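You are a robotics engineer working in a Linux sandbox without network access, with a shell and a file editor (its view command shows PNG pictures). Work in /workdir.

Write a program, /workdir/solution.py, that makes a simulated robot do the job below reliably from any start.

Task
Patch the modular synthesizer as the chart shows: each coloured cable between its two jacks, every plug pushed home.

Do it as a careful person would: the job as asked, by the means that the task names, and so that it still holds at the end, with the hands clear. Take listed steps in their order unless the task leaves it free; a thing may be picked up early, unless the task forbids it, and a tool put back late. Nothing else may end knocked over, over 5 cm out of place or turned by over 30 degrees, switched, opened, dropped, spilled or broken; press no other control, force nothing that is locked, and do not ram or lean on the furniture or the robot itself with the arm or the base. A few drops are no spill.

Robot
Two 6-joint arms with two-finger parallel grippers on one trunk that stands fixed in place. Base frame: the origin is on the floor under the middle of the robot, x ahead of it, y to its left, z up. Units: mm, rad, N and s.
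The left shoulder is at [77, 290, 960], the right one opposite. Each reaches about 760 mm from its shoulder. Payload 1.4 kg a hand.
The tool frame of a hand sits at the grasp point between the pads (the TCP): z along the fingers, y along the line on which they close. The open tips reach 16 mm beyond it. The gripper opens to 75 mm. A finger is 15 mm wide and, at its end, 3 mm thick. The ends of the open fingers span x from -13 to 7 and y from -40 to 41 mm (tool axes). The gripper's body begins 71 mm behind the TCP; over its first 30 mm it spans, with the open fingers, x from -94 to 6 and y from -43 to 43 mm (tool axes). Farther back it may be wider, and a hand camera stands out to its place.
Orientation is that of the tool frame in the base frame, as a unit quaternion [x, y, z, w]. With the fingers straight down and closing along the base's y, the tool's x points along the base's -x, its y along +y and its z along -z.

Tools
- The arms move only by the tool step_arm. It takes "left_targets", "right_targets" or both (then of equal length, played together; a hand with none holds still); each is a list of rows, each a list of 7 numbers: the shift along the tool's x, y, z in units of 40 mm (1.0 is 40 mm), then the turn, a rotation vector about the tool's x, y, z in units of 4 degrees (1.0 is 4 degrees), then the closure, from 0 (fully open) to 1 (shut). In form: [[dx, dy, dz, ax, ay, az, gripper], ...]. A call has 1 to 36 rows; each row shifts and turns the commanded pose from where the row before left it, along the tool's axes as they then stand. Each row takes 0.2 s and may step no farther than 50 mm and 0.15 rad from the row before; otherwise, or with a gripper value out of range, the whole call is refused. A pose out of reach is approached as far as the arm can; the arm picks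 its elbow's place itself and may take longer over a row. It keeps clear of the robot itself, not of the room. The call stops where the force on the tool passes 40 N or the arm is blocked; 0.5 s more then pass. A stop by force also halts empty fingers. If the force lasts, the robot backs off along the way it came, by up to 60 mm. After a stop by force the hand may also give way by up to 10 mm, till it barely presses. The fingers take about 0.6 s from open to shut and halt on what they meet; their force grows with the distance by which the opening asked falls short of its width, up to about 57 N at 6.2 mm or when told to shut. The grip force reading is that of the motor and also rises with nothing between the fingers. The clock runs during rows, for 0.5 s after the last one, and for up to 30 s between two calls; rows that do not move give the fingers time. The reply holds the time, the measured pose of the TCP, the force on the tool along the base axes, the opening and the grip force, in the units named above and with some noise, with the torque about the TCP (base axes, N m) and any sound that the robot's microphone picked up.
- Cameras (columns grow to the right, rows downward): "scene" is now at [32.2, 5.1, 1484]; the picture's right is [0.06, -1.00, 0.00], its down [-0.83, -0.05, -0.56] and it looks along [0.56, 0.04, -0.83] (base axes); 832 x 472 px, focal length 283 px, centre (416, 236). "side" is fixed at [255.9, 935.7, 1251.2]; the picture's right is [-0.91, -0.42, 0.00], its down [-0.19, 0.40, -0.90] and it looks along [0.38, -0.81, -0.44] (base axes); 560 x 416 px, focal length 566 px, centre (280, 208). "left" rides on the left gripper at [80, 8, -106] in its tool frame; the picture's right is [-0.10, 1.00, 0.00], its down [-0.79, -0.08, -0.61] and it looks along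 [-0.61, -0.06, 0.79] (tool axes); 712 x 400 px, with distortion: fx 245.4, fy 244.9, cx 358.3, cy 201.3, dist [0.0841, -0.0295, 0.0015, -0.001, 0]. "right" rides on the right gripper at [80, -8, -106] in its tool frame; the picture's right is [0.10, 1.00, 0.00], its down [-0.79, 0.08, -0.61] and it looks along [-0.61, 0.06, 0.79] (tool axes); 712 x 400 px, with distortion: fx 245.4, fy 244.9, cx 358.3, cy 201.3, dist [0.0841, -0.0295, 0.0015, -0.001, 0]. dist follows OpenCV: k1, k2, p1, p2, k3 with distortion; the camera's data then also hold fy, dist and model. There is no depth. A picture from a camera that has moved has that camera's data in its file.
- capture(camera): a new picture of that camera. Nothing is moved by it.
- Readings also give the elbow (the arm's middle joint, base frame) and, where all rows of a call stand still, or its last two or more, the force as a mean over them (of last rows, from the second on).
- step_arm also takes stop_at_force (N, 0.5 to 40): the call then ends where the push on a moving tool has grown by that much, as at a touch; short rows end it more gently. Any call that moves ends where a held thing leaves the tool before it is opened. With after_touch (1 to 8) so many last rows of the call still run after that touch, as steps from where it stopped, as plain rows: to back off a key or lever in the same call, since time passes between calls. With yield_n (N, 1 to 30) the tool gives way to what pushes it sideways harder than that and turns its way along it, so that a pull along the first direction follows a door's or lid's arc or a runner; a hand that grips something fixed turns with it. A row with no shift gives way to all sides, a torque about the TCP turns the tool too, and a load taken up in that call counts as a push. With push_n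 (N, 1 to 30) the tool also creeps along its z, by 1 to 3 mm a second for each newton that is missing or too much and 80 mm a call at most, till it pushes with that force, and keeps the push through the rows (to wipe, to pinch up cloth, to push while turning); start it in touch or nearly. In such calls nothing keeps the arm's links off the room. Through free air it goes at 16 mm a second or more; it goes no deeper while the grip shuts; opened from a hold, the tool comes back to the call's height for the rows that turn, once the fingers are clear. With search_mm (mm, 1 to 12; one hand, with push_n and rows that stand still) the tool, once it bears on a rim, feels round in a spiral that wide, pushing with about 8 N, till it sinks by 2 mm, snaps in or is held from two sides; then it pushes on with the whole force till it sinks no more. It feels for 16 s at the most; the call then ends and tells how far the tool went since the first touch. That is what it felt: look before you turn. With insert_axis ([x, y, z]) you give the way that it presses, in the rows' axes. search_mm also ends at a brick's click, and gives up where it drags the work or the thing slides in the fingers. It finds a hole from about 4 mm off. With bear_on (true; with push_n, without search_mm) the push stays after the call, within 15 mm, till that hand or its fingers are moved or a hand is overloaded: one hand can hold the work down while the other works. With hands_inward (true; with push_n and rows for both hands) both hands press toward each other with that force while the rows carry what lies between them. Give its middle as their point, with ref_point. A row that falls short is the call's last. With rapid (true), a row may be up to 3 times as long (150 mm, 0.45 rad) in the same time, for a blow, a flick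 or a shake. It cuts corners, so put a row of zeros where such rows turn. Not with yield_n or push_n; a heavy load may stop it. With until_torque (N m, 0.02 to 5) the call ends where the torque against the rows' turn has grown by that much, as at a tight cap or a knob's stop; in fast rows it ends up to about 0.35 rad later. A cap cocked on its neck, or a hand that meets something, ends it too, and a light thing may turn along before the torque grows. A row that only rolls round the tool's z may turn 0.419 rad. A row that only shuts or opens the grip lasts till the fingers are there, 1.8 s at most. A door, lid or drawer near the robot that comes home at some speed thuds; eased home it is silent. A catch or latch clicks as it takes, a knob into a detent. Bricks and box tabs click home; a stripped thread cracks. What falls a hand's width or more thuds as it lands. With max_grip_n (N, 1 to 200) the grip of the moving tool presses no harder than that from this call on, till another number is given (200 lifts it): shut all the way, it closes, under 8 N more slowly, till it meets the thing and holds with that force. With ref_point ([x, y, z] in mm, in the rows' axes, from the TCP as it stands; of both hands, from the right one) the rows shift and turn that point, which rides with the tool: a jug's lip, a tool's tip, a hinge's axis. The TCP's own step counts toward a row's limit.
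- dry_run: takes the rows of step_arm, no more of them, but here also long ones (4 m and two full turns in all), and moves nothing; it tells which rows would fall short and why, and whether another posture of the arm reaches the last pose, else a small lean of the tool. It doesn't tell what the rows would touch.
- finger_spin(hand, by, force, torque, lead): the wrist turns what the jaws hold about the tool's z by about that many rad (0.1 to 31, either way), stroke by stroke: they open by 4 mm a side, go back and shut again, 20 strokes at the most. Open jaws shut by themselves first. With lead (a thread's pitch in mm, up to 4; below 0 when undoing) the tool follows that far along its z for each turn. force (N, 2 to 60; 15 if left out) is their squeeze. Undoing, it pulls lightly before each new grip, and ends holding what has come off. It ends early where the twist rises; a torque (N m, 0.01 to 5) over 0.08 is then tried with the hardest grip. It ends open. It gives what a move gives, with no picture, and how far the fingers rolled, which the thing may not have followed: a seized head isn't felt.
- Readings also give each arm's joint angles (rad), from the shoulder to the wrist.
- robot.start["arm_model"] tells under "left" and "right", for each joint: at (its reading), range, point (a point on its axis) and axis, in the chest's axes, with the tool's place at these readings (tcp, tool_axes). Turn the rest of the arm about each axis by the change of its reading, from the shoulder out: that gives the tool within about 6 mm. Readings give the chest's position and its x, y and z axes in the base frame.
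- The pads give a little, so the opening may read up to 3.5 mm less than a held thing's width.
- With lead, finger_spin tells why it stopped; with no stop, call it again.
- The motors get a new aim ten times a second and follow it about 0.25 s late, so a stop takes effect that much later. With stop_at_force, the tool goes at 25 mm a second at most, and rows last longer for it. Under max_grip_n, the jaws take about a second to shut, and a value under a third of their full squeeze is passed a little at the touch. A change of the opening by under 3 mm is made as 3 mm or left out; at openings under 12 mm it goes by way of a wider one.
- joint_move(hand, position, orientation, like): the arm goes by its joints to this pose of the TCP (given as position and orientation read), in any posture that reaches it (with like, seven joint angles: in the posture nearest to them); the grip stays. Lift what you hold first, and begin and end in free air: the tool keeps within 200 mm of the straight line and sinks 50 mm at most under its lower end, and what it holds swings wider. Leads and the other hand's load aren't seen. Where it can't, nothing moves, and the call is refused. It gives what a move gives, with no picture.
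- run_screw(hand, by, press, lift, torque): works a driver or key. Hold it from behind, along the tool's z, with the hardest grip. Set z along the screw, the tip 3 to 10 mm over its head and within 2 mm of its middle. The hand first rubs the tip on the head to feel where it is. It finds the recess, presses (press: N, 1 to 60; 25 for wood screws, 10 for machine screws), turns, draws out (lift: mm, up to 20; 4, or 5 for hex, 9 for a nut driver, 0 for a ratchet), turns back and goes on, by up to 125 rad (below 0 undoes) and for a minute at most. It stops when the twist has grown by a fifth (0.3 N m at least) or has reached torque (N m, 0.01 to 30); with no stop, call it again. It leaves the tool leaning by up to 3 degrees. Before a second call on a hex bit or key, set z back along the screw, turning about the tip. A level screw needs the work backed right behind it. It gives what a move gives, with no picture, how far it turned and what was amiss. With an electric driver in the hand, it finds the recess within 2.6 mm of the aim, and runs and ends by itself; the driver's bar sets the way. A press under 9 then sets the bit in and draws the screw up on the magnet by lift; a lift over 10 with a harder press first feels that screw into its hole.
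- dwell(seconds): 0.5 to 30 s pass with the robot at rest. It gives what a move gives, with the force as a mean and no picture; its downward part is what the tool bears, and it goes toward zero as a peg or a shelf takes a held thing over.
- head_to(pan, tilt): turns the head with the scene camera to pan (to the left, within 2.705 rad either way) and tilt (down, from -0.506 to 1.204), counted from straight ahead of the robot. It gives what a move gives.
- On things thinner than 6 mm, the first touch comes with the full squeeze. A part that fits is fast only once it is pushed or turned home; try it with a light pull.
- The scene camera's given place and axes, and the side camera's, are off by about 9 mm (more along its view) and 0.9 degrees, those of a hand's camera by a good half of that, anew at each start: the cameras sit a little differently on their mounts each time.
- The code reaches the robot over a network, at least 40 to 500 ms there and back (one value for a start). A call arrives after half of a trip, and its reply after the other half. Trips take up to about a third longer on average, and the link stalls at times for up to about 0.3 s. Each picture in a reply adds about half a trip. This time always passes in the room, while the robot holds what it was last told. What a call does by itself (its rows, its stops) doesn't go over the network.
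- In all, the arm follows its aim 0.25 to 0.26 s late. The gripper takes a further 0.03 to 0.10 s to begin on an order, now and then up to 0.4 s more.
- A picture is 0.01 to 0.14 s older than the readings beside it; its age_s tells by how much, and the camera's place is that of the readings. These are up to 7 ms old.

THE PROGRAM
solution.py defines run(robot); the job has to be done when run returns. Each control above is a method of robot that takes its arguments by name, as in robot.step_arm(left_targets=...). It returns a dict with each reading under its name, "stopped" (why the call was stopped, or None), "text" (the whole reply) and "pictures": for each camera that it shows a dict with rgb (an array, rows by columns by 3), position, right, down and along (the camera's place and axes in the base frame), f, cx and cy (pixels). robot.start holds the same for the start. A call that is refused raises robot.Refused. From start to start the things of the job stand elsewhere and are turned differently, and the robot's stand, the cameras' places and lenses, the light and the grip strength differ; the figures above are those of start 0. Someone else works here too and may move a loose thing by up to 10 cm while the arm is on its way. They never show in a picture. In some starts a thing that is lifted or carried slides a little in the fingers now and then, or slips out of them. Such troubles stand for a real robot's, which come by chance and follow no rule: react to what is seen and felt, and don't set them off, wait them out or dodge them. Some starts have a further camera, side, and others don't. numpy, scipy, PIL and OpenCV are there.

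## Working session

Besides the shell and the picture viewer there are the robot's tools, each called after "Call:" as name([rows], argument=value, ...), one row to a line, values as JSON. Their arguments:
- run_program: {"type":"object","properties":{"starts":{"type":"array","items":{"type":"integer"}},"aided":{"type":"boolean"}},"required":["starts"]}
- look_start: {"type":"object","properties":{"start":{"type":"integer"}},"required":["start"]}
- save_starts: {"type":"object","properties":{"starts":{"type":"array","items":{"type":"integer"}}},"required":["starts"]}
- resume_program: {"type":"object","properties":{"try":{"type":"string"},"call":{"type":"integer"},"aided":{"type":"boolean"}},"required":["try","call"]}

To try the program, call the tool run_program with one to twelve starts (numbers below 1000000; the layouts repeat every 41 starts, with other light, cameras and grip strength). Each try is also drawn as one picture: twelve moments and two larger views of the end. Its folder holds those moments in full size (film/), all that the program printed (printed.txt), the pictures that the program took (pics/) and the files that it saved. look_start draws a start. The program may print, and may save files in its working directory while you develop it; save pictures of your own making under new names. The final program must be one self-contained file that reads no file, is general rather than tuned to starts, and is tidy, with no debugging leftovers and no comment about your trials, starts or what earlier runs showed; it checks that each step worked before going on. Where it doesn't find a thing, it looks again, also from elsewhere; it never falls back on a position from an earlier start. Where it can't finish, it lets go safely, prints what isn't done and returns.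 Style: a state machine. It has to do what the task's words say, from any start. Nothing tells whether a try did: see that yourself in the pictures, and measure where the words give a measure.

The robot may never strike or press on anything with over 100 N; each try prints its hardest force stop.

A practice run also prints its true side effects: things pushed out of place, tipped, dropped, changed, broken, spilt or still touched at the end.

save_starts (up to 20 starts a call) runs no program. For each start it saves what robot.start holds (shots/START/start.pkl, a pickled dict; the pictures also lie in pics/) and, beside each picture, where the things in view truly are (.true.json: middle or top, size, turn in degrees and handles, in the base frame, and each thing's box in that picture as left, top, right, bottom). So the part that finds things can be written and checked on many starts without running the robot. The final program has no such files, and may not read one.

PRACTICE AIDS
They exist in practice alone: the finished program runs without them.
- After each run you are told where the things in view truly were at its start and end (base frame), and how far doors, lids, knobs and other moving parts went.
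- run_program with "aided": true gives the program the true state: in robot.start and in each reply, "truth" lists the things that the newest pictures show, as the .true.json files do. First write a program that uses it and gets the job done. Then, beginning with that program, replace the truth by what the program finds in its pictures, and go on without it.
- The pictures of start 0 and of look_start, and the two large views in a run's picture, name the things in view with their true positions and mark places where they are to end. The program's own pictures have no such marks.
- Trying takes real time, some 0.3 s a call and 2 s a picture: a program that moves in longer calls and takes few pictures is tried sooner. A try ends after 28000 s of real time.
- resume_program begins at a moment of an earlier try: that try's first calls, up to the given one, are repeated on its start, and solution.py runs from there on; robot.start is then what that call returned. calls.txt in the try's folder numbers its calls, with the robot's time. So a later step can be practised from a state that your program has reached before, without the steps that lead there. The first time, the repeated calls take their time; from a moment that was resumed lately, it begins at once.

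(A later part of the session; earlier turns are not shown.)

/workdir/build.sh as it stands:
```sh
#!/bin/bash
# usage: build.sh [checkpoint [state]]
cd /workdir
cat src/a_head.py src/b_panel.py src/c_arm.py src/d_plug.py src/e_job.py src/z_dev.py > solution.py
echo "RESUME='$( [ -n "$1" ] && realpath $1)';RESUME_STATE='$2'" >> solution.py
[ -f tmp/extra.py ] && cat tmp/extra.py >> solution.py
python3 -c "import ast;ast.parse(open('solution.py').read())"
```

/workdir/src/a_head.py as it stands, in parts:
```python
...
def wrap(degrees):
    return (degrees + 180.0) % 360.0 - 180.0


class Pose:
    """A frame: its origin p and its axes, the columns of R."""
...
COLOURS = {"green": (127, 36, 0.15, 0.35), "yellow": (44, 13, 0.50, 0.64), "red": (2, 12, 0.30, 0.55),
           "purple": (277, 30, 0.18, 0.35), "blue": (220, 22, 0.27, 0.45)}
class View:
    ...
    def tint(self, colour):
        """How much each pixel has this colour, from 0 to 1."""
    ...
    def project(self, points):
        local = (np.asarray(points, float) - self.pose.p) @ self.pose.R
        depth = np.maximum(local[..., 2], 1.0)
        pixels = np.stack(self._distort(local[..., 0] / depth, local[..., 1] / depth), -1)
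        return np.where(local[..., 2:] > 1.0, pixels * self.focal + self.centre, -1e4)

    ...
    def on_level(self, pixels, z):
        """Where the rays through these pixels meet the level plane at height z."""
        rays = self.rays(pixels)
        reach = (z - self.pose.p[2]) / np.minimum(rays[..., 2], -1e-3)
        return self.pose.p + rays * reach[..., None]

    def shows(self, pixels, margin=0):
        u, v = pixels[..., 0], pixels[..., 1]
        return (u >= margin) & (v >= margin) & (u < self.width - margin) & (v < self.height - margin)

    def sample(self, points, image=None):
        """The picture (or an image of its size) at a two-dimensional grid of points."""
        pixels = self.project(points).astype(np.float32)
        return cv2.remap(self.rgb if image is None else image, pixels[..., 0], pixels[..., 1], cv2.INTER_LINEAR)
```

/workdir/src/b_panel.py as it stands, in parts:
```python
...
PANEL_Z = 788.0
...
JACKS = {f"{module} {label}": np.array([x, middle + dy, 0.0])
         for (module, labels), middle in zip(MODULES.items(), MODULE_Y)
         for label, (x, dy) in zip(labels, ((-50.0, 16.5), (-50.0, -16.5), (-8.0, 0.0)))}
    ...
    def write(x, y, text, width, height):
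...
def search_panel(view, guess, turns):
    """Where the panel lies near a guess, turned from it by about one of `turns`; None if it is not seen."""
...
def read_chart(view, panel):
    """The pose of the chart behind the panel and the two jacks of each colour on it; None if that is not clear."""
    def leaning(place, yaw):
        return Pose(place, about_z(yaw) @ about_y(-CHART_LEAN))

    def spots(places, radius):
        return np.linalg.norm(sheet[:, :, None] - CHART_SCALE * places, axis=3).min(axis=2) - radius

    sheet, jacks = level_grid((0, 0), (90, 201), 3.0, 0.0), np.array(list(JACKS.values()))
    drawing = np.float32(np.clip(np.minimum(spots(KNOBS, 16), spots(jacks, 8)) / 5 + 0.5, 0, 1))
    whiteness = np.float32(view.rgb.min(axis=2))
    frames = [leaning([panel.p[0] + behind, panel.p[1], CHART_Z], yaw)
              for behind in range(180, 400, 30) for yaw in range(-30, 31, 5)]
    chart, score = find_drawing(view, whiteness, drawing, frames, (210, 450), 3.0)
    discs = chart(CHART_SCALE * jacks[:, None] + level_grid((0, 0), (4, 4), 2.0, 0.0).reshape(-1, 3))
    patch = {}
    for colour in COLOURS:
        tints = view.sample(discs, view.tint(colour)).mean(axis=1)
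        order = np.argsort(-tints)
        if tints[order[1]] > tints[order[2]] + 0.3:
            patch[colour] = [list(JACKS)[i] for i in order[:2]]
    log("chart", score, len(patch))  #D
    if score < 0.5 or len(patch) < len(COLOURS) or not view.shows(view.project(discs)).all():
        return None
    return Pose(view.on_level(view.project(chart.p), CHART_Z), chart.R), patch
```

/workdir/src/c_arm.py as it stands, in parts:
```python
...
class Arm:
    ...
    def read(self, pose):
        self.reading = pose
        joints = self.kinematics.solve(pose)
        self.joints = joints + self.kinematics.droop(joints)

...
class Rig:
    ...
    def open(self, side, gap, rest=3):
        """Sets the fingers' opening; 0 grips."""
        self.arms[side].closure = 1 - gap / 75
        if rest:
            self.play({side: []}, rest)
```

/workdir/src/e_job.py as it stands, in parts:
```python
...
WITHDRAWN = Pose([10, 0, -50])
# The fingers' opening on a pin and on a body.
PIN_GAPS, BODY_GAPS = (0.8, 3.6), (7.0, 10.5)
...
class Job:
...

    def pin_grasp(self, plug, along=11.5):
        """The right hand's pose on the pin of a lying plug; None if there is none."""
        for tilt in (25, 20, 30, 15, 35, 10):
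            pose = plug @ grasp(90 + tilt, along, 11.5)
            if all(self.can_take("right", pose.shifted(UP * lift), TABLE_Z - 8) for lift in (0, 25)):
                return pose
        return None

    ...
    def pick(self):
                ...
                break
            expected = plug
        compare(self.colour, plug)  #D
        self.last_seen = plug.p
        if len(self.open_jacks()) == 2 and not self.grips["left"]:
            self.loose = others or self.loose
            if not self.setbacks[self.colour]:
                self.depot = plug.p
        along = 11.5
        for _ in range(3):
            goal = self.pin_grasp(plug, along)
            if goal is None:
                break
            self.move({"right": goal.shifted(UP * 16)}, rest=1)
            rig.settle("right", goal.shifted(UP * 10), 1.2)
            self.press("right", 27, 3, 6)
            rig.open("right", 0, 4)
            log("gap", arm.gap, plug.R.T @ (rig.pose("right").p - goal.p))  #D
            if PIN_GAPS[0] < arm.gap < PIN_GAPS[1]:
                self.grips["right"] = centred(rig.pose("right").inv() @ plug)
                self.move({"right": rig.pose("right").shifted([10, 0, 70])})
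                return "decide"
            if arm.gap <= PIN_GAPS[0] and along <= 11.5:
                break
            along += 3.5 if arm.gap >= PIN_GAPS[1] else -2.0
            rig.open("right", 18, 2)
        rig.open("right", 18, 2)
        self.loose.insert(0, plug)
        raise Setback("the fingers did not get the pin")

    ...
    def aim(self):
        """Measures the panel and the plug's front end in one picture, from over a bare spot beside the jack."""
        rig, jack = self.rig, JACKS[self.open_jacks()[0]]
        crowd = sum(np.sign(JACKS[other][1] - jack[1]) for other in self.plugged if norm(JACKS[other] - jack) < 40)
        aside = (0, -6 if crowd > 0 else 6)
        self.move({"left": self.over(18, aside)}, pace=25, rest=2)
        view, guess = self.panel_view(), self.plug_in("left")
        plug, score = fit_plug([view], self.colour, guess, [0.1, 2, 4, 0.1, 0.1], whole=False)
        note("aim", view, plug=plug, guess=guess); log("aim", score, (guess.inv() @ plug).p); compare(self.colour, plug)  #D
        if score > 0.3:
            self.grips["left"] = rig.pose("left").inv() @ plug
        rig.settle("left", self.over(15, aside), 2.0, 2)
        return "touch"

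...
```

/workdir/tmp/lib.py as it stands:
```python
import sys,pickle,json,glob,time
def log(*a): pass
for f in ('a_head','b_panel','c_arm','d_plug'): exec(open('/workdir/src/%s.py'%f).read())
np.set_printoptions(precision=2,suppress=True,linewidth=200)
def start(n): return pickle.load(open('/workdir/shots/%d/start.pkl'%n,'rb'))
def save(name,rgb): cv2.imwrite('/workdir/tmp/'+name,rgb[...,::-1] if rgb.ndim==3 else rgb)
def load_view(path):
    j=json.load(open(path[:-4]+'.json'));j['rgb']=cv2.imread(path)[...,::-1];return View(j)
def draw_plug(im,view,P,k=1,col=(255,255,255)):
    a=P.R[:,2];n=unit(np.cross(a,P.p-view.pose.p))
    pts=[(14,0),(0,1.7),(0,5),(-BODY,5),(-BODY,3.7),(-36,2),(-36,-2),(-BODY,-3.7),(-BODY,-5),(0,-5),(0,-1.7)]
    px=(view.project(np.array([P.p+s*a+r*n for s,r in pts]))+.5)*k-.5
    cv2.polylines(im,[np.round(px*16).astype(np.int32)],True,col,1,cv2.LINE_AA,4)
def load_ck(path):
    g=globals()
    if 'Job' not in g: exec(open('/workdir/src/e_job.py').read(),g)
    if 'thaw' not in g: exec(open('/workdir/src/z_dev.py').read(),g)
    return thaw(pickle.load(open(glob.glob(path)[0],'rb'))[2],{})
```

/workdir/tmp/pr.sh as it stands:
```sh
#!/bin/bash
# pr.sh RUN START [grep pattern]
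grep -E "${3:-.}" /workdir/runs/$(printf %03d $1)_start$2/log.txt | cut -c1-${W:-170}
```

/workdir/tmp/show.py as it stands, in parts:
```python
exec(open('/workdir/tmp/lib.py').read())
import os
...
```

View /workdir/runs/023_start11/film.png

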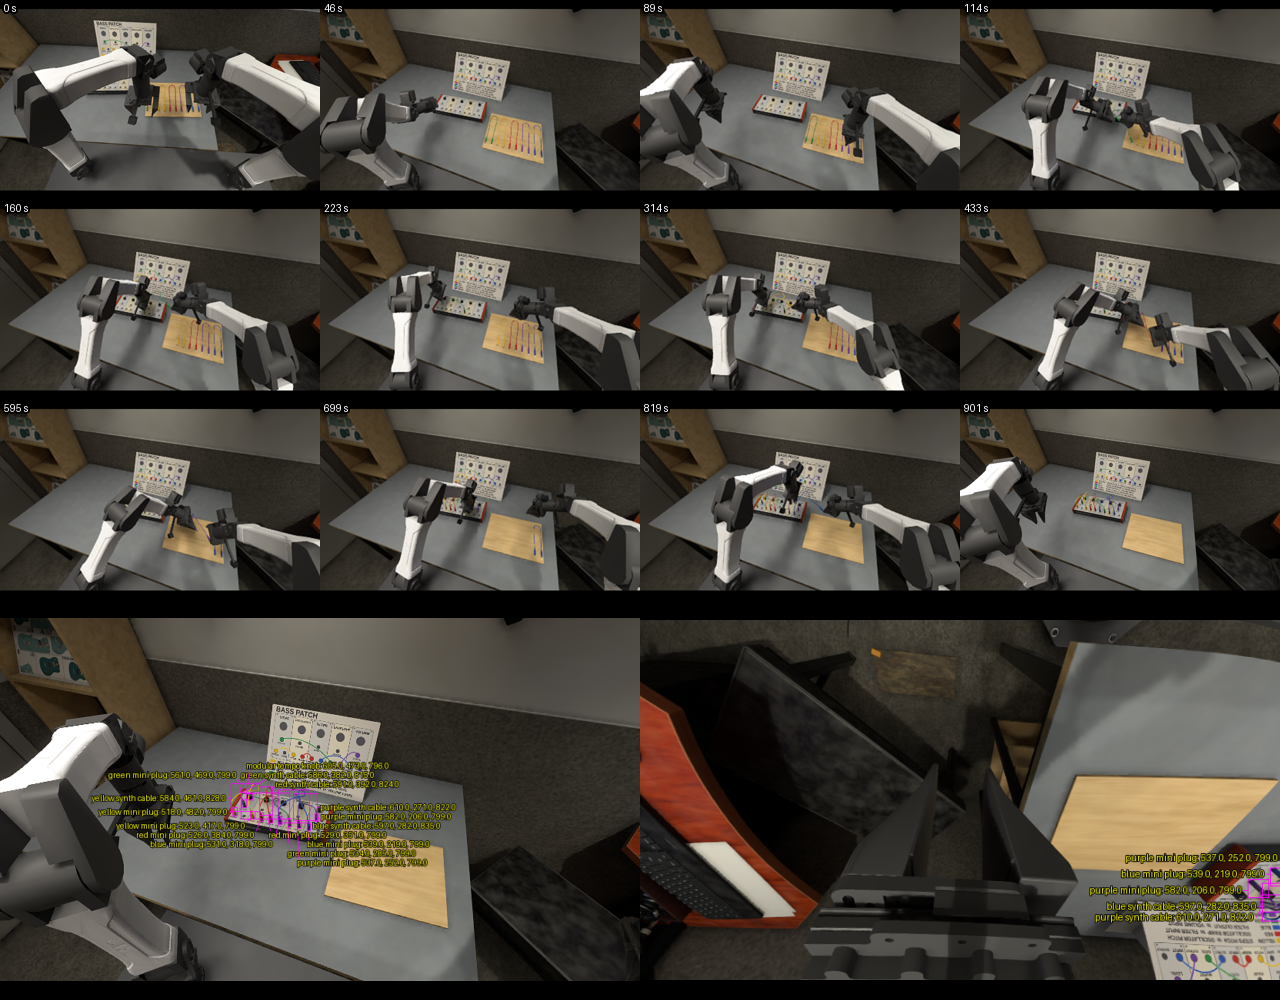

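```bash
cd /workdir; for s in 3 11; do tail -1 runs/023_start$s/log.txt; tmp/pr.sh 23 $s "SETBACK|left \[|right \[|gap |#|panel |chart " | grep -v "snap'" | head -30; done; tmp/pr.sh 23 11 "aimed|again|MISS|seat \[|TOUCH" | cut -d']' -f2- | head -70
```

```text
[505 t847 w807] ===== report blue
[3 t4 w4] panel 0.92 [483.26 273.37 802.21] -2.0
[3 t4 w6] chart 0.83 4
[5 t9 w8] panel 0.93 [483.69 276.25 802.49] -2.0
[5 t9 w9] chart 0.84 4
[7 t13 w12] panel 0.92 [485.1  270.59 795.02] -2.0
[7 t13 w14] chart 0.83 5
[25 t58 w36] left [22, 22, 17, 15, 19, 13, 14, 19, 15]
[40 t97 w52] right [23, 17, 22, 20, 19, 22, 14]
[51 t116 w61] gap 2.0 [ 3.23 -2.7  -1.63]
[71 t151 w104] gap 2.0 [ 3.19 -0.95 -1.13]
[139 t260 w209] gap 2.0 [ 3.42  0.62 -0.82]
[156 t292 w242] gap 2.0 [ 3.24 -0.44 -0.82]
[223 t398 w341] gap 2.0 [ 3.23 -0.63 -1.53]
[243 t433 w379] gap 2.0 [ 3.9  -0.35 -0.72]
[302 t530 w470] gap 2.0 [ 3.79 -1.06 -0.81]
[322 t565 w503] gap 2.0 [ 4.28 -0.12 -1.14]
[413 t700 w641] gap 2.0 [ 4.25 -0.28 -0.26]
[434 t735 w672] gap 2.0 [ 4.82 -0.23 -0.51]
[522 t897 w865] ===== report blue
[3 t5 w4] panel 0.89 [578.05 339.05 816.43] 3.0
[3 t5 w6] chart 0.79 5
[21 t46 w26] left [22, 11, 22, 20, 16, 20, 13, 21, 17]
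[36 t85 w45] right [23, 19, 19, 16, 13, 20, 12]
[46 t105 w53] gap 1.9 [ 4.51 -0.22 -0.63]
[66 t139 w89] gap 1.9 [ 3.35 -1.3  -0.22]
[136 t256 w208] gap 1.9 [ 3.64 -0.81 -0.27]
[155 t289 w244] gap 1.9 [ 2.77 -0.31 -0.68]
[216 t395 w346] gap 8.5 [ 3.2   1.05 -2.67]
[223 t405 w349] gap 1.9 [ 3.17 -0.11 -0.65]
[241 t438 w381] gap 1.9 [ 2.72 -0.52  0.52]
[308 t549 w496] gap 1.9 [ 2.76 -1.08 -1.18]
[326 t582 w523] gap 8.5 [ 2.27 -0.22 -2.26]
[334 t593 w531] gap 1.9 [ 2.45 -0.16 -0.37]
[414 t722 w665] gap 1.9 [ 2.5  -0.22 -1.22]
[433 t756 w693] gap 1.9 [2.38 0.68 0.05]
 TOUCH [ 1.54  0.01 -1.24] [1.66 6.1  0.  ]
 aimed [0. 0.] at [ 0.89 -0.2   3.46] pressed [ 0.33 -0.22 -6.7 ]
 seat [  0.16  -0.2  -14.47] True
 TOUCH [ 1.59  0.02 -1.29] [2.08 5.51 0.  ]
 aimed [0. 0.] at [ 0.78 -0.27  3.39] pressed [ 1.06 -0.39 -0.  ]
 MISS [1.24 2.16 1.5 ]
 aimed [-0.23 -1.  ] at [-0.83 -1.31  3.38] pressed [-0.9  -1.62  1.24]
 MISS [-2.64  0.78  1.33]
 aimed [ 0.79 -1.5 ] at [ 0.48 -1.64  2.71] pressed [-0.08 -2.61 -6.82]
 seat [ -0.25  -2.63 -14.56] True
 TOUCH [-0.26 -0.    0.21] [-0.38  5.3   0.  ]
 aimed [ 0.79 -1.5 ] at [ 0.49 -2.38  2.85] pressed [-0.15 -1.41 -6.68]
 seat [ -0.22  -1.14 -14.34] True
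 TOUCH [-1.36 -0.01  1.1 ] [-0.25  5.59 -0.  ]
 aimed [ 0.79 -1.5 ] at [-0.54 -2.38  3.07] pressed [ 0.98 -0.95 -6.64]
 seat [  1.02  -2.02 -15.24] True
 TOUCH [ 1.04  0.   -0.83] [ 0.69  6.24 -0.  ]
 aimed [ 0.79 -1.5 ] at [ 0.82 -1.55  3.7 ] pressed [-0.15 -1.65 -6.13]
 seat [ -0.57  -1.62 -14.18] True
 TOUCH [-1.35 -0.01  1.1 ] [-0.49  5.48 -0.  ]
 aimed [ 0.79 -1.5 ] at [ 0.85 -1.89  3.1 ] pressed [-2.07 -2.23 -0.12]
 MISS [-2.81 -0.28 -0.22]
 aimed [ 1.39 -1.56] at [ 1.6  -1.85  4.06] pressed [ 0.47 -2.06 -6.31]
 seat [  0.14  -1.89 -14.37] True
 TOUCH [ 3.76 -0.01 -3.05] [4.2  5.14 0.  ]
 aimed [ 1.39 -1.56] at [ 1.8  -1.67  3.84] pressed [ 1.04 -1.38 -0.86]
 again [ 0.93 -2.57 -0.78]
 MISS [ 1.09 -0.71 -1.18]
 aimed [ 0.55 -1.26] at [ 0.3  -2.05  3.25] pressed [-0.53 -1.64 -5.69]
 seat [ -0.48  -0.92 -14.76] True
 TOUCH [ 5.58  0.04 -4.34] [ 6.58 -7.1   0.  ]
 aimed [ 1.05 -1.26] at [ 1.97 -1.72  4.73] pressed [ 0.88 -1.48 -0.58]
 MISS [ 0.1  -2.88 -0.37]
 aimed [ 1.46 -0.05] at [ 1.73 -0.27  3.25] pressed [ 0.14  0.67 -2.95]
 seat [ -0.14   1.08 -14.58] True
 TOUCH [ 3.77 -0.01 -3.09] [ 3.4  -6.93  0.  ]
 aimed [ 1.46 -0.05] at [ 0.91 -0.08  3.17] pressed [ 1.04  0.08 -0.48]
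 MISS [-0.2  -1.52 -0.29]
 aimed [1.29 0.69] at [1.64 0.47 4.01] pressed [ 1.17  0.59 -0.25]
 MISS [ 0.3  -1.28 -0.15]
 aimed [1.31 1.72] at [0.9  1.25 2.99] pressed [ 1.89  0.96 -0.27]
 MISS [ 0.66 -0.49 -0.13]
 aimed [-0.23  1.98] at [-0.93  2.04  3.38] pressed [-0.26  1.28 -5.5 ]
 seat [ -0.41   1.55 -14.16] True
 TOUCH [ 3.92  0.05 -3.16] [ 4.09  5.4  -0.  ]
 aimed [0.77 1.48] at [1.24 1.3  3.15] pressed [2.04 1.55 0.17]
 MISS [1.82 2.78 0.27]
 aimed [ 0.1 -0. ] at [-0.43 -0.24  3.59] pressed [-0.72 -1.42 -6.55]
 seat [ -0.89  -0.35 -14.12] True
```

```bash
cd /workdir && cat > tmp/c4.py <<'E'
exec(open('/workdir/tmp/lib.py').read())
src=open('src/b_panel.py').read().replace("    patch = {}\n","    patch = {};globals()['DISCS']=discs\n");exec(src)
for f in sorted(glob.glob('runs/022_*/p_002_scene.png'))+['runs/023_start3/p_003_scene.png','runs/023_start11/p_003_scene.png']:
    if 'start14' in f: continue
    v=load_view(f);P=search_panel(v,Pose([500,270,PANEL_Z]),np.arange(-30,31,3));r=read_chart(v,P)
    rgb=np.float32(v.sample(DISCS)).mean(1);out=[]
    for c in COLOURS:
        t=np.sort(v.sample(DISCS,v.tint(c)).mean(1))[::-1];out.append('%s %.2f/%.2f'%(c[0],t[1],t[2]))
    hsv=cv2.cvtColor(rgb[None],cv2.COLOR_RGB2HSV)[0]
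    print(f[5:17],*out,np.round(hsv[[0,2,4,7,10,1,5],0]).astype(int),np.round(hsv[[0,2,4,7,10,1,5,8],1],2))
E
python3 tmp/c4.py
```

```text
022_start1/p g 0.98/0.00 y 0.81/0.00 r 0.98/0.00 p 0.96/0.00 b 0.96/0.00 [ 44 126   5 223 275  30  31] [0.69 0.49 0.72 0.6  0.49 0.1  0.18 0.09]
022_start11/ g 1.00/0.00 y 0.90/0.00 r 1.00/0.00 p 0.99/0.00 b 1.00/0.00 [ 46 130   4 223 272  25  33] [0.73 0.54 0.73 0.65 0.52 0.06 0.1  0.05]
022_start17/ g 0.99/0.00 y 0.89/0.00 r 0.99/0.00 p 0.99/0.00 b 0.99/0.00 [ 46 132   4 222 270   7  33] [0.72 0.55 0.71 0.66 0.51 0.02 0.09 0.05]
022_start2/p g 0.99/0.00 y 0.75/0.00 r 1.00/0.00 p 0.98/0.00 b 0.98/0.00 [ 50 128   4 222 275  33  31] [0.66 0.51 0.69 0.61 0.48 0.08 0.12 0.07]
022_start23/ g 0.99/0.00 y 0.86/0.00 r 1.00/0.00 p 1.00/0.00 b 1.00/0.00 [ 45 131   2 223 271 320  16] [0.72 0.53 0.71 0.67 0.55 0.05 0.07 0.01]
022_start26/ g 1.00/0.00 y 1.00/0.00 r 1.00/0.00 p 1.00/0.00 b 1.00/0.00 [ 44 128   3 222 277  25  24] [0.8  0.56 0.76 0.65 0.52 0.12 0.15 0.11]
022_start29/ g 0.98/0.00 y 0.80/0.00 r 0.99/0.00 p 0.88/0.00 b 0.82/0.00 [ 43 120   6 224 284  31  30] [0.69 0.46 0.73 0.55 0.43 0.19 0.29 0.2 ]
022_start32/ g 1.00/0.00 y 0.92/0.00 r 1.00/0.00 p 0.99/0.00 b 1.00/0.00 [ 46 131   3 222 273  38  33] [0.74 0.56 0.72 0.65 0.53 0.05 0.11 0.07]
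022_start37/ g 1.00/0.00 y 0.89/0.00 r 0.99/0.00 p 0.98/0.00 b 0.98/0.00 [ 45 127   4 222 274  35  34] [0.73 0.53 0.73 0.64 0.51 0.08 0.14 0.09]
022_start5/p g 1.00/0.00 y 0.93/0.00 r 1.00/0.00 p 0.98/0.00 b 0.99/0.00 [ 47 127   5 221 275  44  48] [0.73 0.54 0.73 0.63 0.48 0.1  0.15 0.1 ]
022_start7/p g 1.00/0.00 y 0.99/0.00 r 1.00/0.00 p 1.00/0.00 b 1.00/0.00 [ 47 131   3 222 271  23  23] [0.78 0.59 0.73 0.66 0.53 0.02 0.06 0.04]
023_start3/p g 0.93/0.00 y 0.20/0.00 r 0.90/0.00 p 0.98/0.00 b 0.98/0.00 [ 46 135   2 224 268 262 334] [0.57 0.45 0.63 0.61 0.5  0.05 0.03 0.04]
023_start11/ g 0.97/0.00 y 0.74/0.00 r 0.99/0.00 p 0.97/0.00 b 0.97/0.00 [ 45 128   4 223 273  30  37] [0.67 0.48 0.71 0.63 0.5  0.07 0.14 0.07]
```

```bash
cd /workdir && python3 - <<'E'
s=open('src/b_panel.py').read()
a=s.index('    patch = {}\n');b=s.index('    return Pose(view.on_level(view.project(chart.p)')
s=s[:a]+'''    hue, saturation, _ = cv2.cvtColor(np.float32(view.sample(discs)).mean(axis=1)[None], cv2.COLOR_RGB2HSV)[0].T
    coloured = saturation > (saturation.min() + np.median(saturation)) / 2
    patch = {colour: [jack for jack, fits in zip(JACKS, coloured & (np.abs(wrap(hue - middle)) < 22)) if fits]
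             for colour, (middle, *_) in COLOURS.items()}
    log("chart", score, [len(pair) for pair in patch.values()])  #D
    if score < 0.5 or any(len(pair) != 2 for pair in patch.values()) or not view.shows(view.project(discs)).all():
        return None
'''+s[b:]
open('src/b_panel.py','w').write(s)
s=open('src/e_job.py').read()
s=s.replace('''        aside = (0, -6 if crowd > 0 else 6)
''','''        aside = np.array([0.0, -6.0 if crowd > 0 else 6.0])
        self.drift = aside / 6
''')
s=s.replace("along=11.5","along=PIN_HOLD").replace("along = 11.5","along = PIN_HOLD").replace("along <= 11.5","along <= PIN_HOLD")
s=s.replace("# The fingers' opening on a pin","# How far from the body the right hand takes a pin.\nPIN_HOLD = 12.3\n# The fingers' opening on a pin")
open('src/e_job.py','w').write(s)
E
cat > tmp/c4.py <<'E'
exec(open('/workdir/tmp/lib.py').read())
S=set()
for f in sorted(glob.glob('runs/022_*/p_002_scene.png'))+glob.glob('runs/023_*/p_00?_scene.png'):
    v=load_view(f);P=search_panel(v,Pose([500,270,PANEL_Z]),np.arange(-30,31,3));r=read_chart(v,P)
    print(r is not None,end=' ');S.add(str(r and r[1]))
print(S)
E
python3 tmp/c4.py; ./build.sh
```

```text
True True False True True True True True True True True True True True True True {'None', "{'green': ['STEPS CLOCK', 'ENVELOPE GATE'], 'yellow': ['STEPS PITCH', 'OSCILLATOR PITCH'], 'red': ['OSCILLATOR RAMP', 'FILTER INPUT'], 'purple': ['ENVELOPE OUTPUT', 'VOLUME LEVEL'], 'blue': ['FILTER OUTPUT', 'VOLUME INPUT']}"}
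```

Call:
run_program(starts=[32,5,37,14], aided=true)

```text
start 32: the program ran to its end; ended at 446 s after 257 calls; force stops 0; side effects: none; picture: runs/024_start32/film.png
truly, at the start (base frame, mm): yellow synth cable middle [437.0, -53.0, 751.0]; yellow mini plug middle [330.0, -19.0, 754.0], turned -98.0 degrees; yellow mini plug middle [324.0, -54.0, 754.0], turned -98.0 degrees; red synth cable middle [426.0, -122.0, 751.0]; red mini plug middle [319.0, -88.0, 754.0], turned -98.0 degrees; red mini plug middle [314.0, -123.0, 754.0], turned -98.0 degrees; blue synth cable middle [406.0, -260.0, 751.0]; blue mini plug middle [299.0, -226.0, 754.0], turned -98.0 degrees; blue mini plug middle [294.0, -262.0, 754.0], turned -98.0 degrees; green synth cable middle [447.0, 16.0, 751.0]; green mini plug middle [340.0, 51.0, 754.0], turned -98.0 degrees; green mini plug middle [335.0, 15.0, 754.0], turned -98.0 degrees; purple synth cable middle [416.0, -191.0, 751.0]; purple mini plug middle [309.0, -157.0, 754.0], turned -98.0 degrees; purple mini plug middle [304.0, -193.0, 754.0], turned -98.0 degrees; cable board middle [400.0, -118.0, 744.0], turned -98.0 degrees
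truly, at the end (base frame, mm): yellow synth cable middle [499.0, 404.0, 834.0]; yellow mini plug middle [435.0, 356.0, 799.0], turned 7.0 degrees; yellow mini plug middle [434.0, 422.0, 799.0], turned 69.0 degrees; red synth cable middle [426.0, -122.0, 751.0]; red mini plug middle [319.0, -88.0, 754.0], turned -98.0 degrees; red mini plug middle [314.0, -123.0, 754.0], turned -98.0 degrees; blue synth cable middle [406.0, -260.0, 751.0]; blue mini plug middle [299.0, -226.0, 754.0], turned -98.0 degrees; blue mini plug middle [293.0, -262.0, 754.0], turned -98.0 degrees; green synth cable middle [495.0, 318.0, 819.0]; green mini plug middle [439.0, 224.0, 799.0], turned -4.0 degrees; green mini plug middle [476.0, 406.0, 799.0], turned 59.0 degrees; purple synth cable middle [416.0, -191.0, 751.0]; purple mini plug middle [309.0, -157.0, 754.0], turned -98.0 degrees; purple mini plug middle [304.0, -193.0, 754.0], turned -98.0 degrees; modular gain knob middle [527.0, 144.0, 796.0], turned to 218.0 degrees (shut 0.0, open 270.0)
truly, parts that move: modular tempo knob turns from 0 (shut) to 270 (open) degrees: 70 at the start, 70 to 70 on the way, 70 at the end; modular decay knob turns from 0 (shut) to 270 (open) degrees: 181 at the start, 181 to 181 on the way, 181 at the end; modular tune knob turns from 0 (shut) to 270 (open) degrees: 107 at the start, 107 to 107 on the way, 107 at the end; modular gain knob turns from 0 (shut) to 270 (open) degrees: 218 at the start, 218 to 218 on the way, 218 at the end; modular cutoff knob turns from 0 (shut) to 270 (open) degrees: 144 at the start, 144 to 144 on the way, 144 at the end
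red, find: no plug is in sight and in reach
red, find: no plug is in sight and in reach
red, find: no plug is in sight and in reach
Not done: red in FILTER INPUT, red in OSCILLATOR RAMP, purple in VOLUME LEVEL, purple in ENVELOPE OUTPUT, blue in VOLUME INPUT, blue in FILTER OUTPUT

start 5: the program ran to its end; ended at 870 s after 557 calls; force stops 0; side effects: none; picture: runs/024_start5/film.png
truly, at the start (base frame, mm): yellow synth cable middle [593.0, -23.0, 751.0]; yellow mini plug middle [481.0, -8.0, 754.0], turned -89.0 degrees; yellow mini plug middle [482.0, -44.0, 754.0], turned -89.0 degrees; red synth cable middle [594.0, -93.0, 751.0]; red mini plug middle [483.0, -78.0, 754.0], turned -89.0 degrees; red mini plug middle [484.0, -114.0, 754.0], turned -89.0 degrees; blue synth cable middle [597.0, -233.0, 751.0]; blue mini plug middle [486.0, -218.0, 754.0], turned -89.0 degrees; blue mini plug middle [487.0, -254.0, 754.0], turned -89.0 degrees; green synth cable middle [591.0, 47.0, 751.0]; green mini plug middle [480.0, 62.0, 754.0], turned -89.0 degrees; green mini plug middle [481.0, 26.0, 754.0], turned -89.0 degrees; purple synth cable middle [596.0, -163.0, 751.0]; purple mini plug middle [484.0, -148.0, 754.0], turned -89.0 degrees; purple mini plug middle [485.0, -184.0, 754.0], turned -89.0 degrees; modular gain knob middle [502.0, 158.0, 796.0], turned to 218.0 degrees (shut 0.0, open 270.0)
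truly, at the end (base frame, mm): yellow synth cable middle [566.0, 434.0, 819.0]; yellow mini plug middle [520.0, 451.0, 799.0], turned -98.0 degrees; yellow mini plug middle [497.0, 389.0, 799.0], turned -25.0 degrees; red synth cable middle [548.0, 335.0, 825.0]; red mini plug middle [474.0, 327.0, 799.0], turned -23.0 degrees; red mini plug middle [485.0, 358.0, 799.0], turned 29.0 degrees; blue synth cable middle [504.0, 241.0, 827.0]; blue mini plug middle [427.0, 204.0, 799.0], turned -23.0 degrees; blue mini plug middle [462.0, 296.0, 799.0], turned 56.0 degrees; green synth cable middle [542.0, 330.0, 816.0]; green mini plug middle [451.0, 265.0, 799.0], turned -25.0 degrees; green mini plug middle [554.0, 421.0, 799.0], turned 41.0 degrees; purple synth cable middle [516.0, 216.0, 821.0]; purple mini plug middle [461.0, 173.0, 799.0], turned -12.0 degrees; purple mini plug middle [439.0, 234.0, 799.0], turned 50.0 degrees; modular synthesizer middle [515.0, 294.0, 765.0], turned -111.0 degrees
truly, parts that move: modular gain knob turns from 0 (shut) to 270 (open) degrees: 218 at the start, 218 to 218 on the way, 218 at the end; modular decay knob turns from 0 (shut) to 270 (open) degrees: 181 at the start, 181 to 181 on the way, 181 at the end; modular tempo knob turns from 0 (shut) to 270 (open) degrees: 70 at the start, 70 to 70 on the way, 70 at the end; modular cutoff knob turns from 0 (shut) to 270 (open) degrees: 144 at the start, 144 to 144 on the way, 144 at the end; modular tune knob turns from 0 (shut) to 270 (open) degrees: 107 at the start, 107 to 107 on the way, 107 at the end
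The patch is complete.

start 37: the program ran to its end; ended at 1021 s after 709 calls; force stops 12, the hardest at 74 N; side effects: none; picture: runs/024_start37/film.png
truly, at the start (base frame, mm): yellow synth cable middle [501.0, 80.0, 751.0]; yellow mini plug middle [389.0, 86.0, 754.0], turned -84.0 degrees; yellow mini plug middle [393.0, 51.0, 754.0], turned -84.0 degrees; red synth cable middle [508.0, 10.0, 751.0]; red mini plug middle [396.0, 17.0, 754.0], turned -84.0 degrees; red mini plug middle [400.0, -19.0, 754.0], turned -84.0 degrees; blue synth cable middle [522.0, -129.0, 751.0]; blue mini plug middle [410.0, -122.0, 754.0], turned -84.0 degrees; blue mini plug middle [414.0, -158.0, 754.0], turned -84.0 degrees; green synth cable middle [495.0, 149.0, 751.0]; green mini plug middle [382.0, 156.0, 754.0], turned -84.0 degrees; green mini plug middle [386.0, 120.0, 754.0], turned -84.0 degrees; purple synth cable middle [515.0, -60.0, 751.0]; purple mini plug middle [403.0, -53.0, 754.0], turned -84.0 degrees; purple mini plug middle [407.0, -89.0, 754.0], turned -84.0 degrees; cable board middle [482.0, 7.0, 744.0], turned -84.0 degrees
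truly, at the end (base frame, mm): yellow synth cable middle [589.0, 463.0, 803.0]; yellow mini plug middle [560.0, 498.0, 799.0], turned -47.0 degrees; yellow mini plug middle [469.0, 481.0, 756.0], turned -69.0 degrees; red synth cable middle [611.0, 443.0, 824.0]; red mini plug middle [539.0, 436.0, 799.0], turned -18.0 degrees; red mini plug middle [549.0, 467.0, 799.0], turned 53.0 degrees; blue synth cable middle [569.0, 350.0, 828.0]; blue mini plug middle [495.0, 312.0, 799.0], turned -18.0 degrees; blue mini plug middle [528.0, 405.0, 799.0], turned 45.0 degrees; green synth cable middle [568.0, 402.0, 800.0]; green mini plug middle [517.0, 374.0, 799.0], turned -25.0 degrees; green mini plug middle [481.0, 421.0, 758.0], turned -5.0 degrees; purple synth cable middle [582.0, 325.0, 820.0]; purple mini plug middle [529.0, 282.0, 799.0], turned -18.0 degrees; purple mini plug middle [506.0, 343.0, 799.0], turned 45.0 degrees; modular synthesizer middle [580.0, 404.0, 765.0], turned -109.0 degrees
truly, parts that move: modular gain knob turns from 0 (shut) to 270 (open) degrees: 218 at the start, 218 to 218 on the way, 218 at the end; modular cutoff knob turns from 0 (shut) to 270 (open) degrees: 144 at the start, 144 to 158.7 on the way, 158.7 at the end; modular tune knob turns from 0 (shut) to 270 (open) degrees: 107 at the start, 107 to 107 on the way, 107 at the end; modular decay knob turns from 0 (shut) to 270 (open) degrees: 181 at the start, 181 to 181 on the way, 181 at the end; modular tempo knob turns from 0 (shut) to 270 (open) degrees: 70 at the start, 70 to 70 on the way, 70 at the end
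green, pick: the fingers did not get the pin
green, aim: a hand was stopped on its way
green, aim: a hand was stopped on its way
green, aim: the synthesizer is not where it was
green, recover: a hand was stopped on its way
green, aim: the synthesizer is not where it was
green, recover: a hand was stopped on its way
green, aim: the synthesizer is not where it was
green, aim: the synthesizer is not where it was
green, recover: a hand was stopped on its way
green, recover: a hand was stopped on its way
green, carry: the synthesizer is not where it was
yellow, carry: the synthesizer is not where it was
yellow, aim: the synthesizer is not where it was
yellow, recover: a hand was stopped on its way
yellow, aim: a hand was stopped on its way
yellow, aim: a hand was stopped on its way
yellow, carry: the synthesizer is not where it was
yellow, carry: the synthesizer is not where it was
yellow, aim: the synthesizer is not where it was
yellow, recover: a hand was stopped on its way
yellow, aim: the synthesizer is not where it was
yellow, recover: a hand was stopped on its way
yellow, aim: the synthesizer is not where it was
red: the plug in OSCILLATOR RAMP does not seem to be home
Not done: green in STEPS CLOCK, yellow in STEPS PITCH

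start 14: the program ran to its end; ended at 846 s after 515 calls; force stops 0; side effects: none; picture: runs/024_start14/film.png
truly, at the start (base frame, mm): yellow synth cable middle [596.0, -34.0, 751.0]; yellow mini plug middle [487.0, -7.0, 754.0], turned -94.0 degrees; yellow mini plug middle [484.0, -43.0, 754.0], turned -94.0 degrees; red synth cable middle [591.0, -103.0, 751.0]; red mini plug middle [482.0, -77.0, 754.0], turned -94.0 degrees; red mini plug middle [479.0, -113.0, 754.0], turned -94.0 degrees; blue synth cable middle [580.0, -243.0, 751.0]; blue mini plug middle [471.0, -217.0, 754.0], turned -94.0 degrees; blue mini plug middle [468.0, -252.0, 754.0], turned -94.0 degrees; green synth cable middle [602.0, 36.0, 751.0]; green mini plug middle [492.0, 63.0, 754.0], turned -94.0 degrees; green mini plug middle [490.0, 27.0, 754.0], turned -94.0 degrees; purple synth cable middle [585.0, -173.0, 751.0]; purple mini plug middle [476.0, -147.0, 754.0], turned -94.0 degrees; purple mini plug middle [473.0, -183.0, 754.0], turned -94.0 degrees; modular gain knob middle [541.0, 161.0, 796.0], turned to 218.0 degrees (shut 0.0, open 270.0)
truly, at the end (base frame, mm): yellow synth cable middle [557.0, 418.0, 823.0]; yellow mini plug middle [488.0, 385.0, 799.0], turned -8.0 degrees; yellow mini plug middle [497.0, 451.0, 799.0], turned 51.0 degrees; red synth cable middle [547.0, 347.0, 826.0]; red mini plug middle [478.0, 320.0, 799.0], turned -13.0 degrees; red mini plug middle [483.0, 353.0, 799.0], turned 51.0 degrees; blue synth cable middle [525.0, 242.0, 827.0]; blue mini plug middle [459.0, 190.0, 799.0], turned -7.0 degrees; blue mini plug middle [473.0, 287.0, 799.0], turned 57.0 degrees; green synth cable middle [489.0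, 337.0, 824.0]; green mini plug middle [537.0, 428.0, 799.0], turned 155.0 degrees; green mini plug middle [468.0, 255.0, 799.0], turned -10.0 degrees; purple synth cable middle [543.0, 219.0, 821.0]; purple mini plug middle [498.0, 167.0, 799.0], turned 15.0 degrees; purple mini plug middle [463.0, 222.0, 799.0], turned 69.0 degrees; modular tempo knob middle [580.0, 422.0, 796.0], turned to 70.0 degrees (shut 0.0, open 270.0)
truly, parts that move: modular gain knob turns from 0 (shut) to 270 (open) degrees: 218 at the start, 218 to 218 on the way, 218 at the end; modular tempo knob turns from 0 (shut) to 270 (open) degrees: 70 at the start, 70 to 70 on the way, 70 at the end; modular cutoff knob turns from 0 (shut) to 270 (open) degrees: 144 at the start, 144 to 144 on the way, 144 at the end; modular tune knob turns from 0 (shut) to 270 (open) degrees: 107 at the start, 107 to 107 on the way, 107 at the end; modular decay knob turns from 0 (shut) to 270 (open) degrees: 181 at the start, 181 to 181 on the way, 181 at the end
green, pick: the fingers did not get the pin
The patch is complete.
```

```bash
cd /workdir; tmp/pr.sh 24 37 | grep -v "truth-est" | awk -F'[[ ]' '$2>=36 && $2<=175' | cut -c1-210 | head -120
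```

```text
[36 t79 w44] right [23, 20, 19, 19, 23, 23, 19]
[37 t83 w45] [563.88 398.88 788.  ] -15.09
[37 t83 w45] ===== decide None
[37 t83 w45] ===== find green
[39 t85 w47]    lying [370.42 152.22 754.  ] -176.04 1.0 False
[39 t85 w47]    lying [374.9  116.19 754.  ] -175.65 0.98 True
[39 t85 w47] ===== pick green
[41 t89 w50]    lying [373.12 153.62 754.  ] -174.93 1.0 False
[41 t89 w50]    lying [377.12 117.48 753.99] -174.44 0.99 True
[41 t89 w50]    lying [439.88 127.28 754.  ] 9.81 0.41 True
[48 t99 w56] gap 0.0 [11.22  3.55 -1.76]
[49 t100 w57] SETBACK pick the fingers did not get the pin
[51 t100 w59] ===== recover green
[53 t104 w60] ===== decide green
[53 t104 w60] ===== pick green
[55 t107 w62]    lying [376.75 148.09 754.  ] -177.37 1.0 True
[55 t107 w62]    lying [380.66 116.25 754.  ] -175.37 0.98 True
[55 t107 w62]    lying [459.27 117.65 754.01] -0.42 0.39 True
[61 t117 w66] gap 2.0 [ 3.91 -0.58  0.31]
[62 t118 w67] ===== decide green
[62 t118 w67] ===== present green
[62 t118 w67] station [444.83 194.5  850.83] [ 0.22  0.84 -0.5 ]
[63 t122 w72] ===== take green
[66 t125 w74] take 0.99 [-0.2  -1.25  6.13] [ 0.28 -0.28  0.  ]
[70 t131 w80] gaps 8.7 2.0
[72 t133 w83] ===== decide green
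[72 t133 w83] ===== pick green
[74 t136 w86]    lying [380.76 111.27 754.  ] -153.19 0.98 True
[74 t136 w86]    lying [520.4  188.71 754.  ] -165.27 0.55 False
[74 t136 w86]    lying [486.56 173.4  754.  ] -160.64 0.51 False
[79 t144 w95] gap 8.4 [ 2.26  1.47 -3.91]
[87 t154 w105] gap 2.0 [ 2.19 -1.12  1.28]
[88 t155 w107] ===== decide green
[88 t155 w107] ===== carry green
[92 t162 w114] landmarks 23
[92 t162 w114] ===== aim green
[94 t165 w117] landmarks 21
[94 t165 w117] aim 1.0 [ 0.01 -0.27  0.99]
[95 t166 w118] ===== touch green
[97 t169 w121]    found 19 moved [-0.16  0.1  -0.01]
[97 t169 w121] TOUCH [-1.1   0.42  0.9 ] [0.62 6.71 0.  ]
[97 t169 w121] ===== probe green
[103 t177 w126] aimed [ 0. -1.] at [-0.09 -1.04  3.95] pressed [ 0.98 -1.3  -7.12]
[103 t177 w126] ===== seat green
[104 t180 w129]    # step_arm {'stop_at_force': 17} ['heard: snap', "stopped in row 15 (left hand): the force on the tool changed by as much as was asked; the commanded p
[104 t180 w129] seat [  0.51  -0.43 -14.72] True
[106 t185 w131] ===== verify green
[107 t185 w132] landmarks 19
[107 t185 w132]    standing ENVELOPE GATE 1.0 -0.26
[108 t187 w132] ===== decide green
[108 t187 w132] ===== present green
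[108 t187 w132] station [486.39 171.21 911.4 ] [ 0.25  0.93 -0.26]
[109 t190 w133] ===== take green
[112 t192 w135] take 0.99 [ 0.04 -1.76  4.34] [-0.23  0.33 -0.  ]
[117 t199 w141] gaps 8.7 2.0
[119 t202 w144] ===== decide green
[119 t202 w144] ===== carry green
[122 t206 w149] landmarks 14
[122 t206 w149] ===== aim green
[123 t208 w151]    # step_arm {} ['stopped in row 4 (left hand): the force on the tool passed its limit at 40 N (the readings are from after the stop); the commanded pose
[124 t209 w152] SETBACK aim a hand was stopped on its way
[126 t209 w154] ===== recover green
[127 t212 w157] ===== decide green
[127 t212 w157] ===== carry green
[130 t214 w160] landmarks 14
[130 t214 w160] ===== aim green
[131 t218 w163]    # step_arm {} ['stopped in row 6 (left hand): the force on the tool passed its limit at 46 N (the readings are from after the stop); the commanded pose
[132 t219 w164] SETBACK aim a hand was stopped on its way
[134 t219 w166] ===== recover green
[135 t221 w168] ===== decide green
[135 t221 w168] ===== carry green
[138 t224 w172] landmarks 13
[138 t224 w172] ===== aim green
[140 t227 w175] landmarks 0
[140 t227 w177] panel 0.26 [551.01 528.93 784.72] -51.06
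[140 t227 w177] SETBACK aim the synthesizer is not where it was
[142 t227 w179] ===== recover green
[143 t230 w181]    # step_arm {} ['stopped in row 3 (left hand): the force on the tool passed its limit at 40 N (the readings are from after the stop); the commanded pose
[144 t231 w182] SETBACK recover a hand was stopped on its way
[146 t231 w183] ===== recover green
[147 t234 w185] ===== decide green
[147 t234 w185] ===== carry green
[148 t234 w186]    # step_arm {} ['left hand out of reach, approached as far as the arm can: row 1 (row 1: joint 4 at its end (1 is at the shoulder); short by 11.0 mm and
[150 t236 w189] landmarks 9
[150 t236 w189] ===== aim green
[152 t239 w191] landmarks 0
[152 t239 w193] panel 0.26 [595.37 168.9  787.18] -63.06
[152 t239 w193] SETBACK aim the synthesizer is not where it was
[154 t239 w195] ===== recover green
[155 t242 w196]    # step_arm {} ['stopped in row 4 (left hand): the force on the tool passed its limit at 40 N (the readings are from after the stop); the commanded pose
[156 t243 w198] SETBACK recover a hand was stopped on its way
[158 t243 w199] ===== recover green
[159 t246 w201] ===== decide green
[159 t246 w201] ===== carry green
[160 t247 w202]    # step_arm {} ['left hand out of reach, approached as far as the arm can: row 1 (row 1: joint 4 at its end (1 is at the shoulder); short by 11.0 mm and
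[162 t248 w205] landmarks 10
[162 t248 w205] ===== aim green
[164 t251 w208] landmarks 0
[164 t251 w209] panel 0.26 [594.63 166.61 788.  ] -63.05
[164 t251 w209] SETBACK aim the synthesizer is not where it was
[166 t251 w211] ===== recover green
[167 t255 w214] ===== decide green
[167 t255 w214] ===== carry green
[170 t258 w219] landmarks 9
[170 t258 w219] ===== aim green
[172 t260 w222] landmarks 0
[172 t260 w223] panel 0.26 [554.72 261.72 786.33] -63.06
[172 t260 w223] SETBACK aim the synthesizer is not where it was
[174 t260 w224] ===== recover green
[175 t264 w226]    # step_arm {} ['stopped in row 3 (left hand): the force on the tool passed its limit at 74 N (the readings are from after the stop); the commanded pose
```

```bash
cd /workdir && python3 tmp/show.py 24:37 122 142 3 0.7; grep -E "^\[(123|131|143) " runs/024_start37/log.txt | cut -c1-600
```

```text
10 (1320, 1746, 3)
[123 t208 w151]    # step_arm {} ['stopped in row 4 (left hand): the force on the tool passed its limit at 40 N (the readings are from after the stop); the commanded pose is now the measured one']
[131 t218 w163]    # step_arm {} ['stopped in row 6 (left hand): the force on the tool passed its limit at 46 N (the readings are from after the stop); the commanded pose is now the measured one']
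[143 t230 w181]    # step_arm {} ['stopped in row 3 (left hand): the force on the tool passed its limit at 40 N (the readings are from after the stop); the commanded pose is now the measured one']
```

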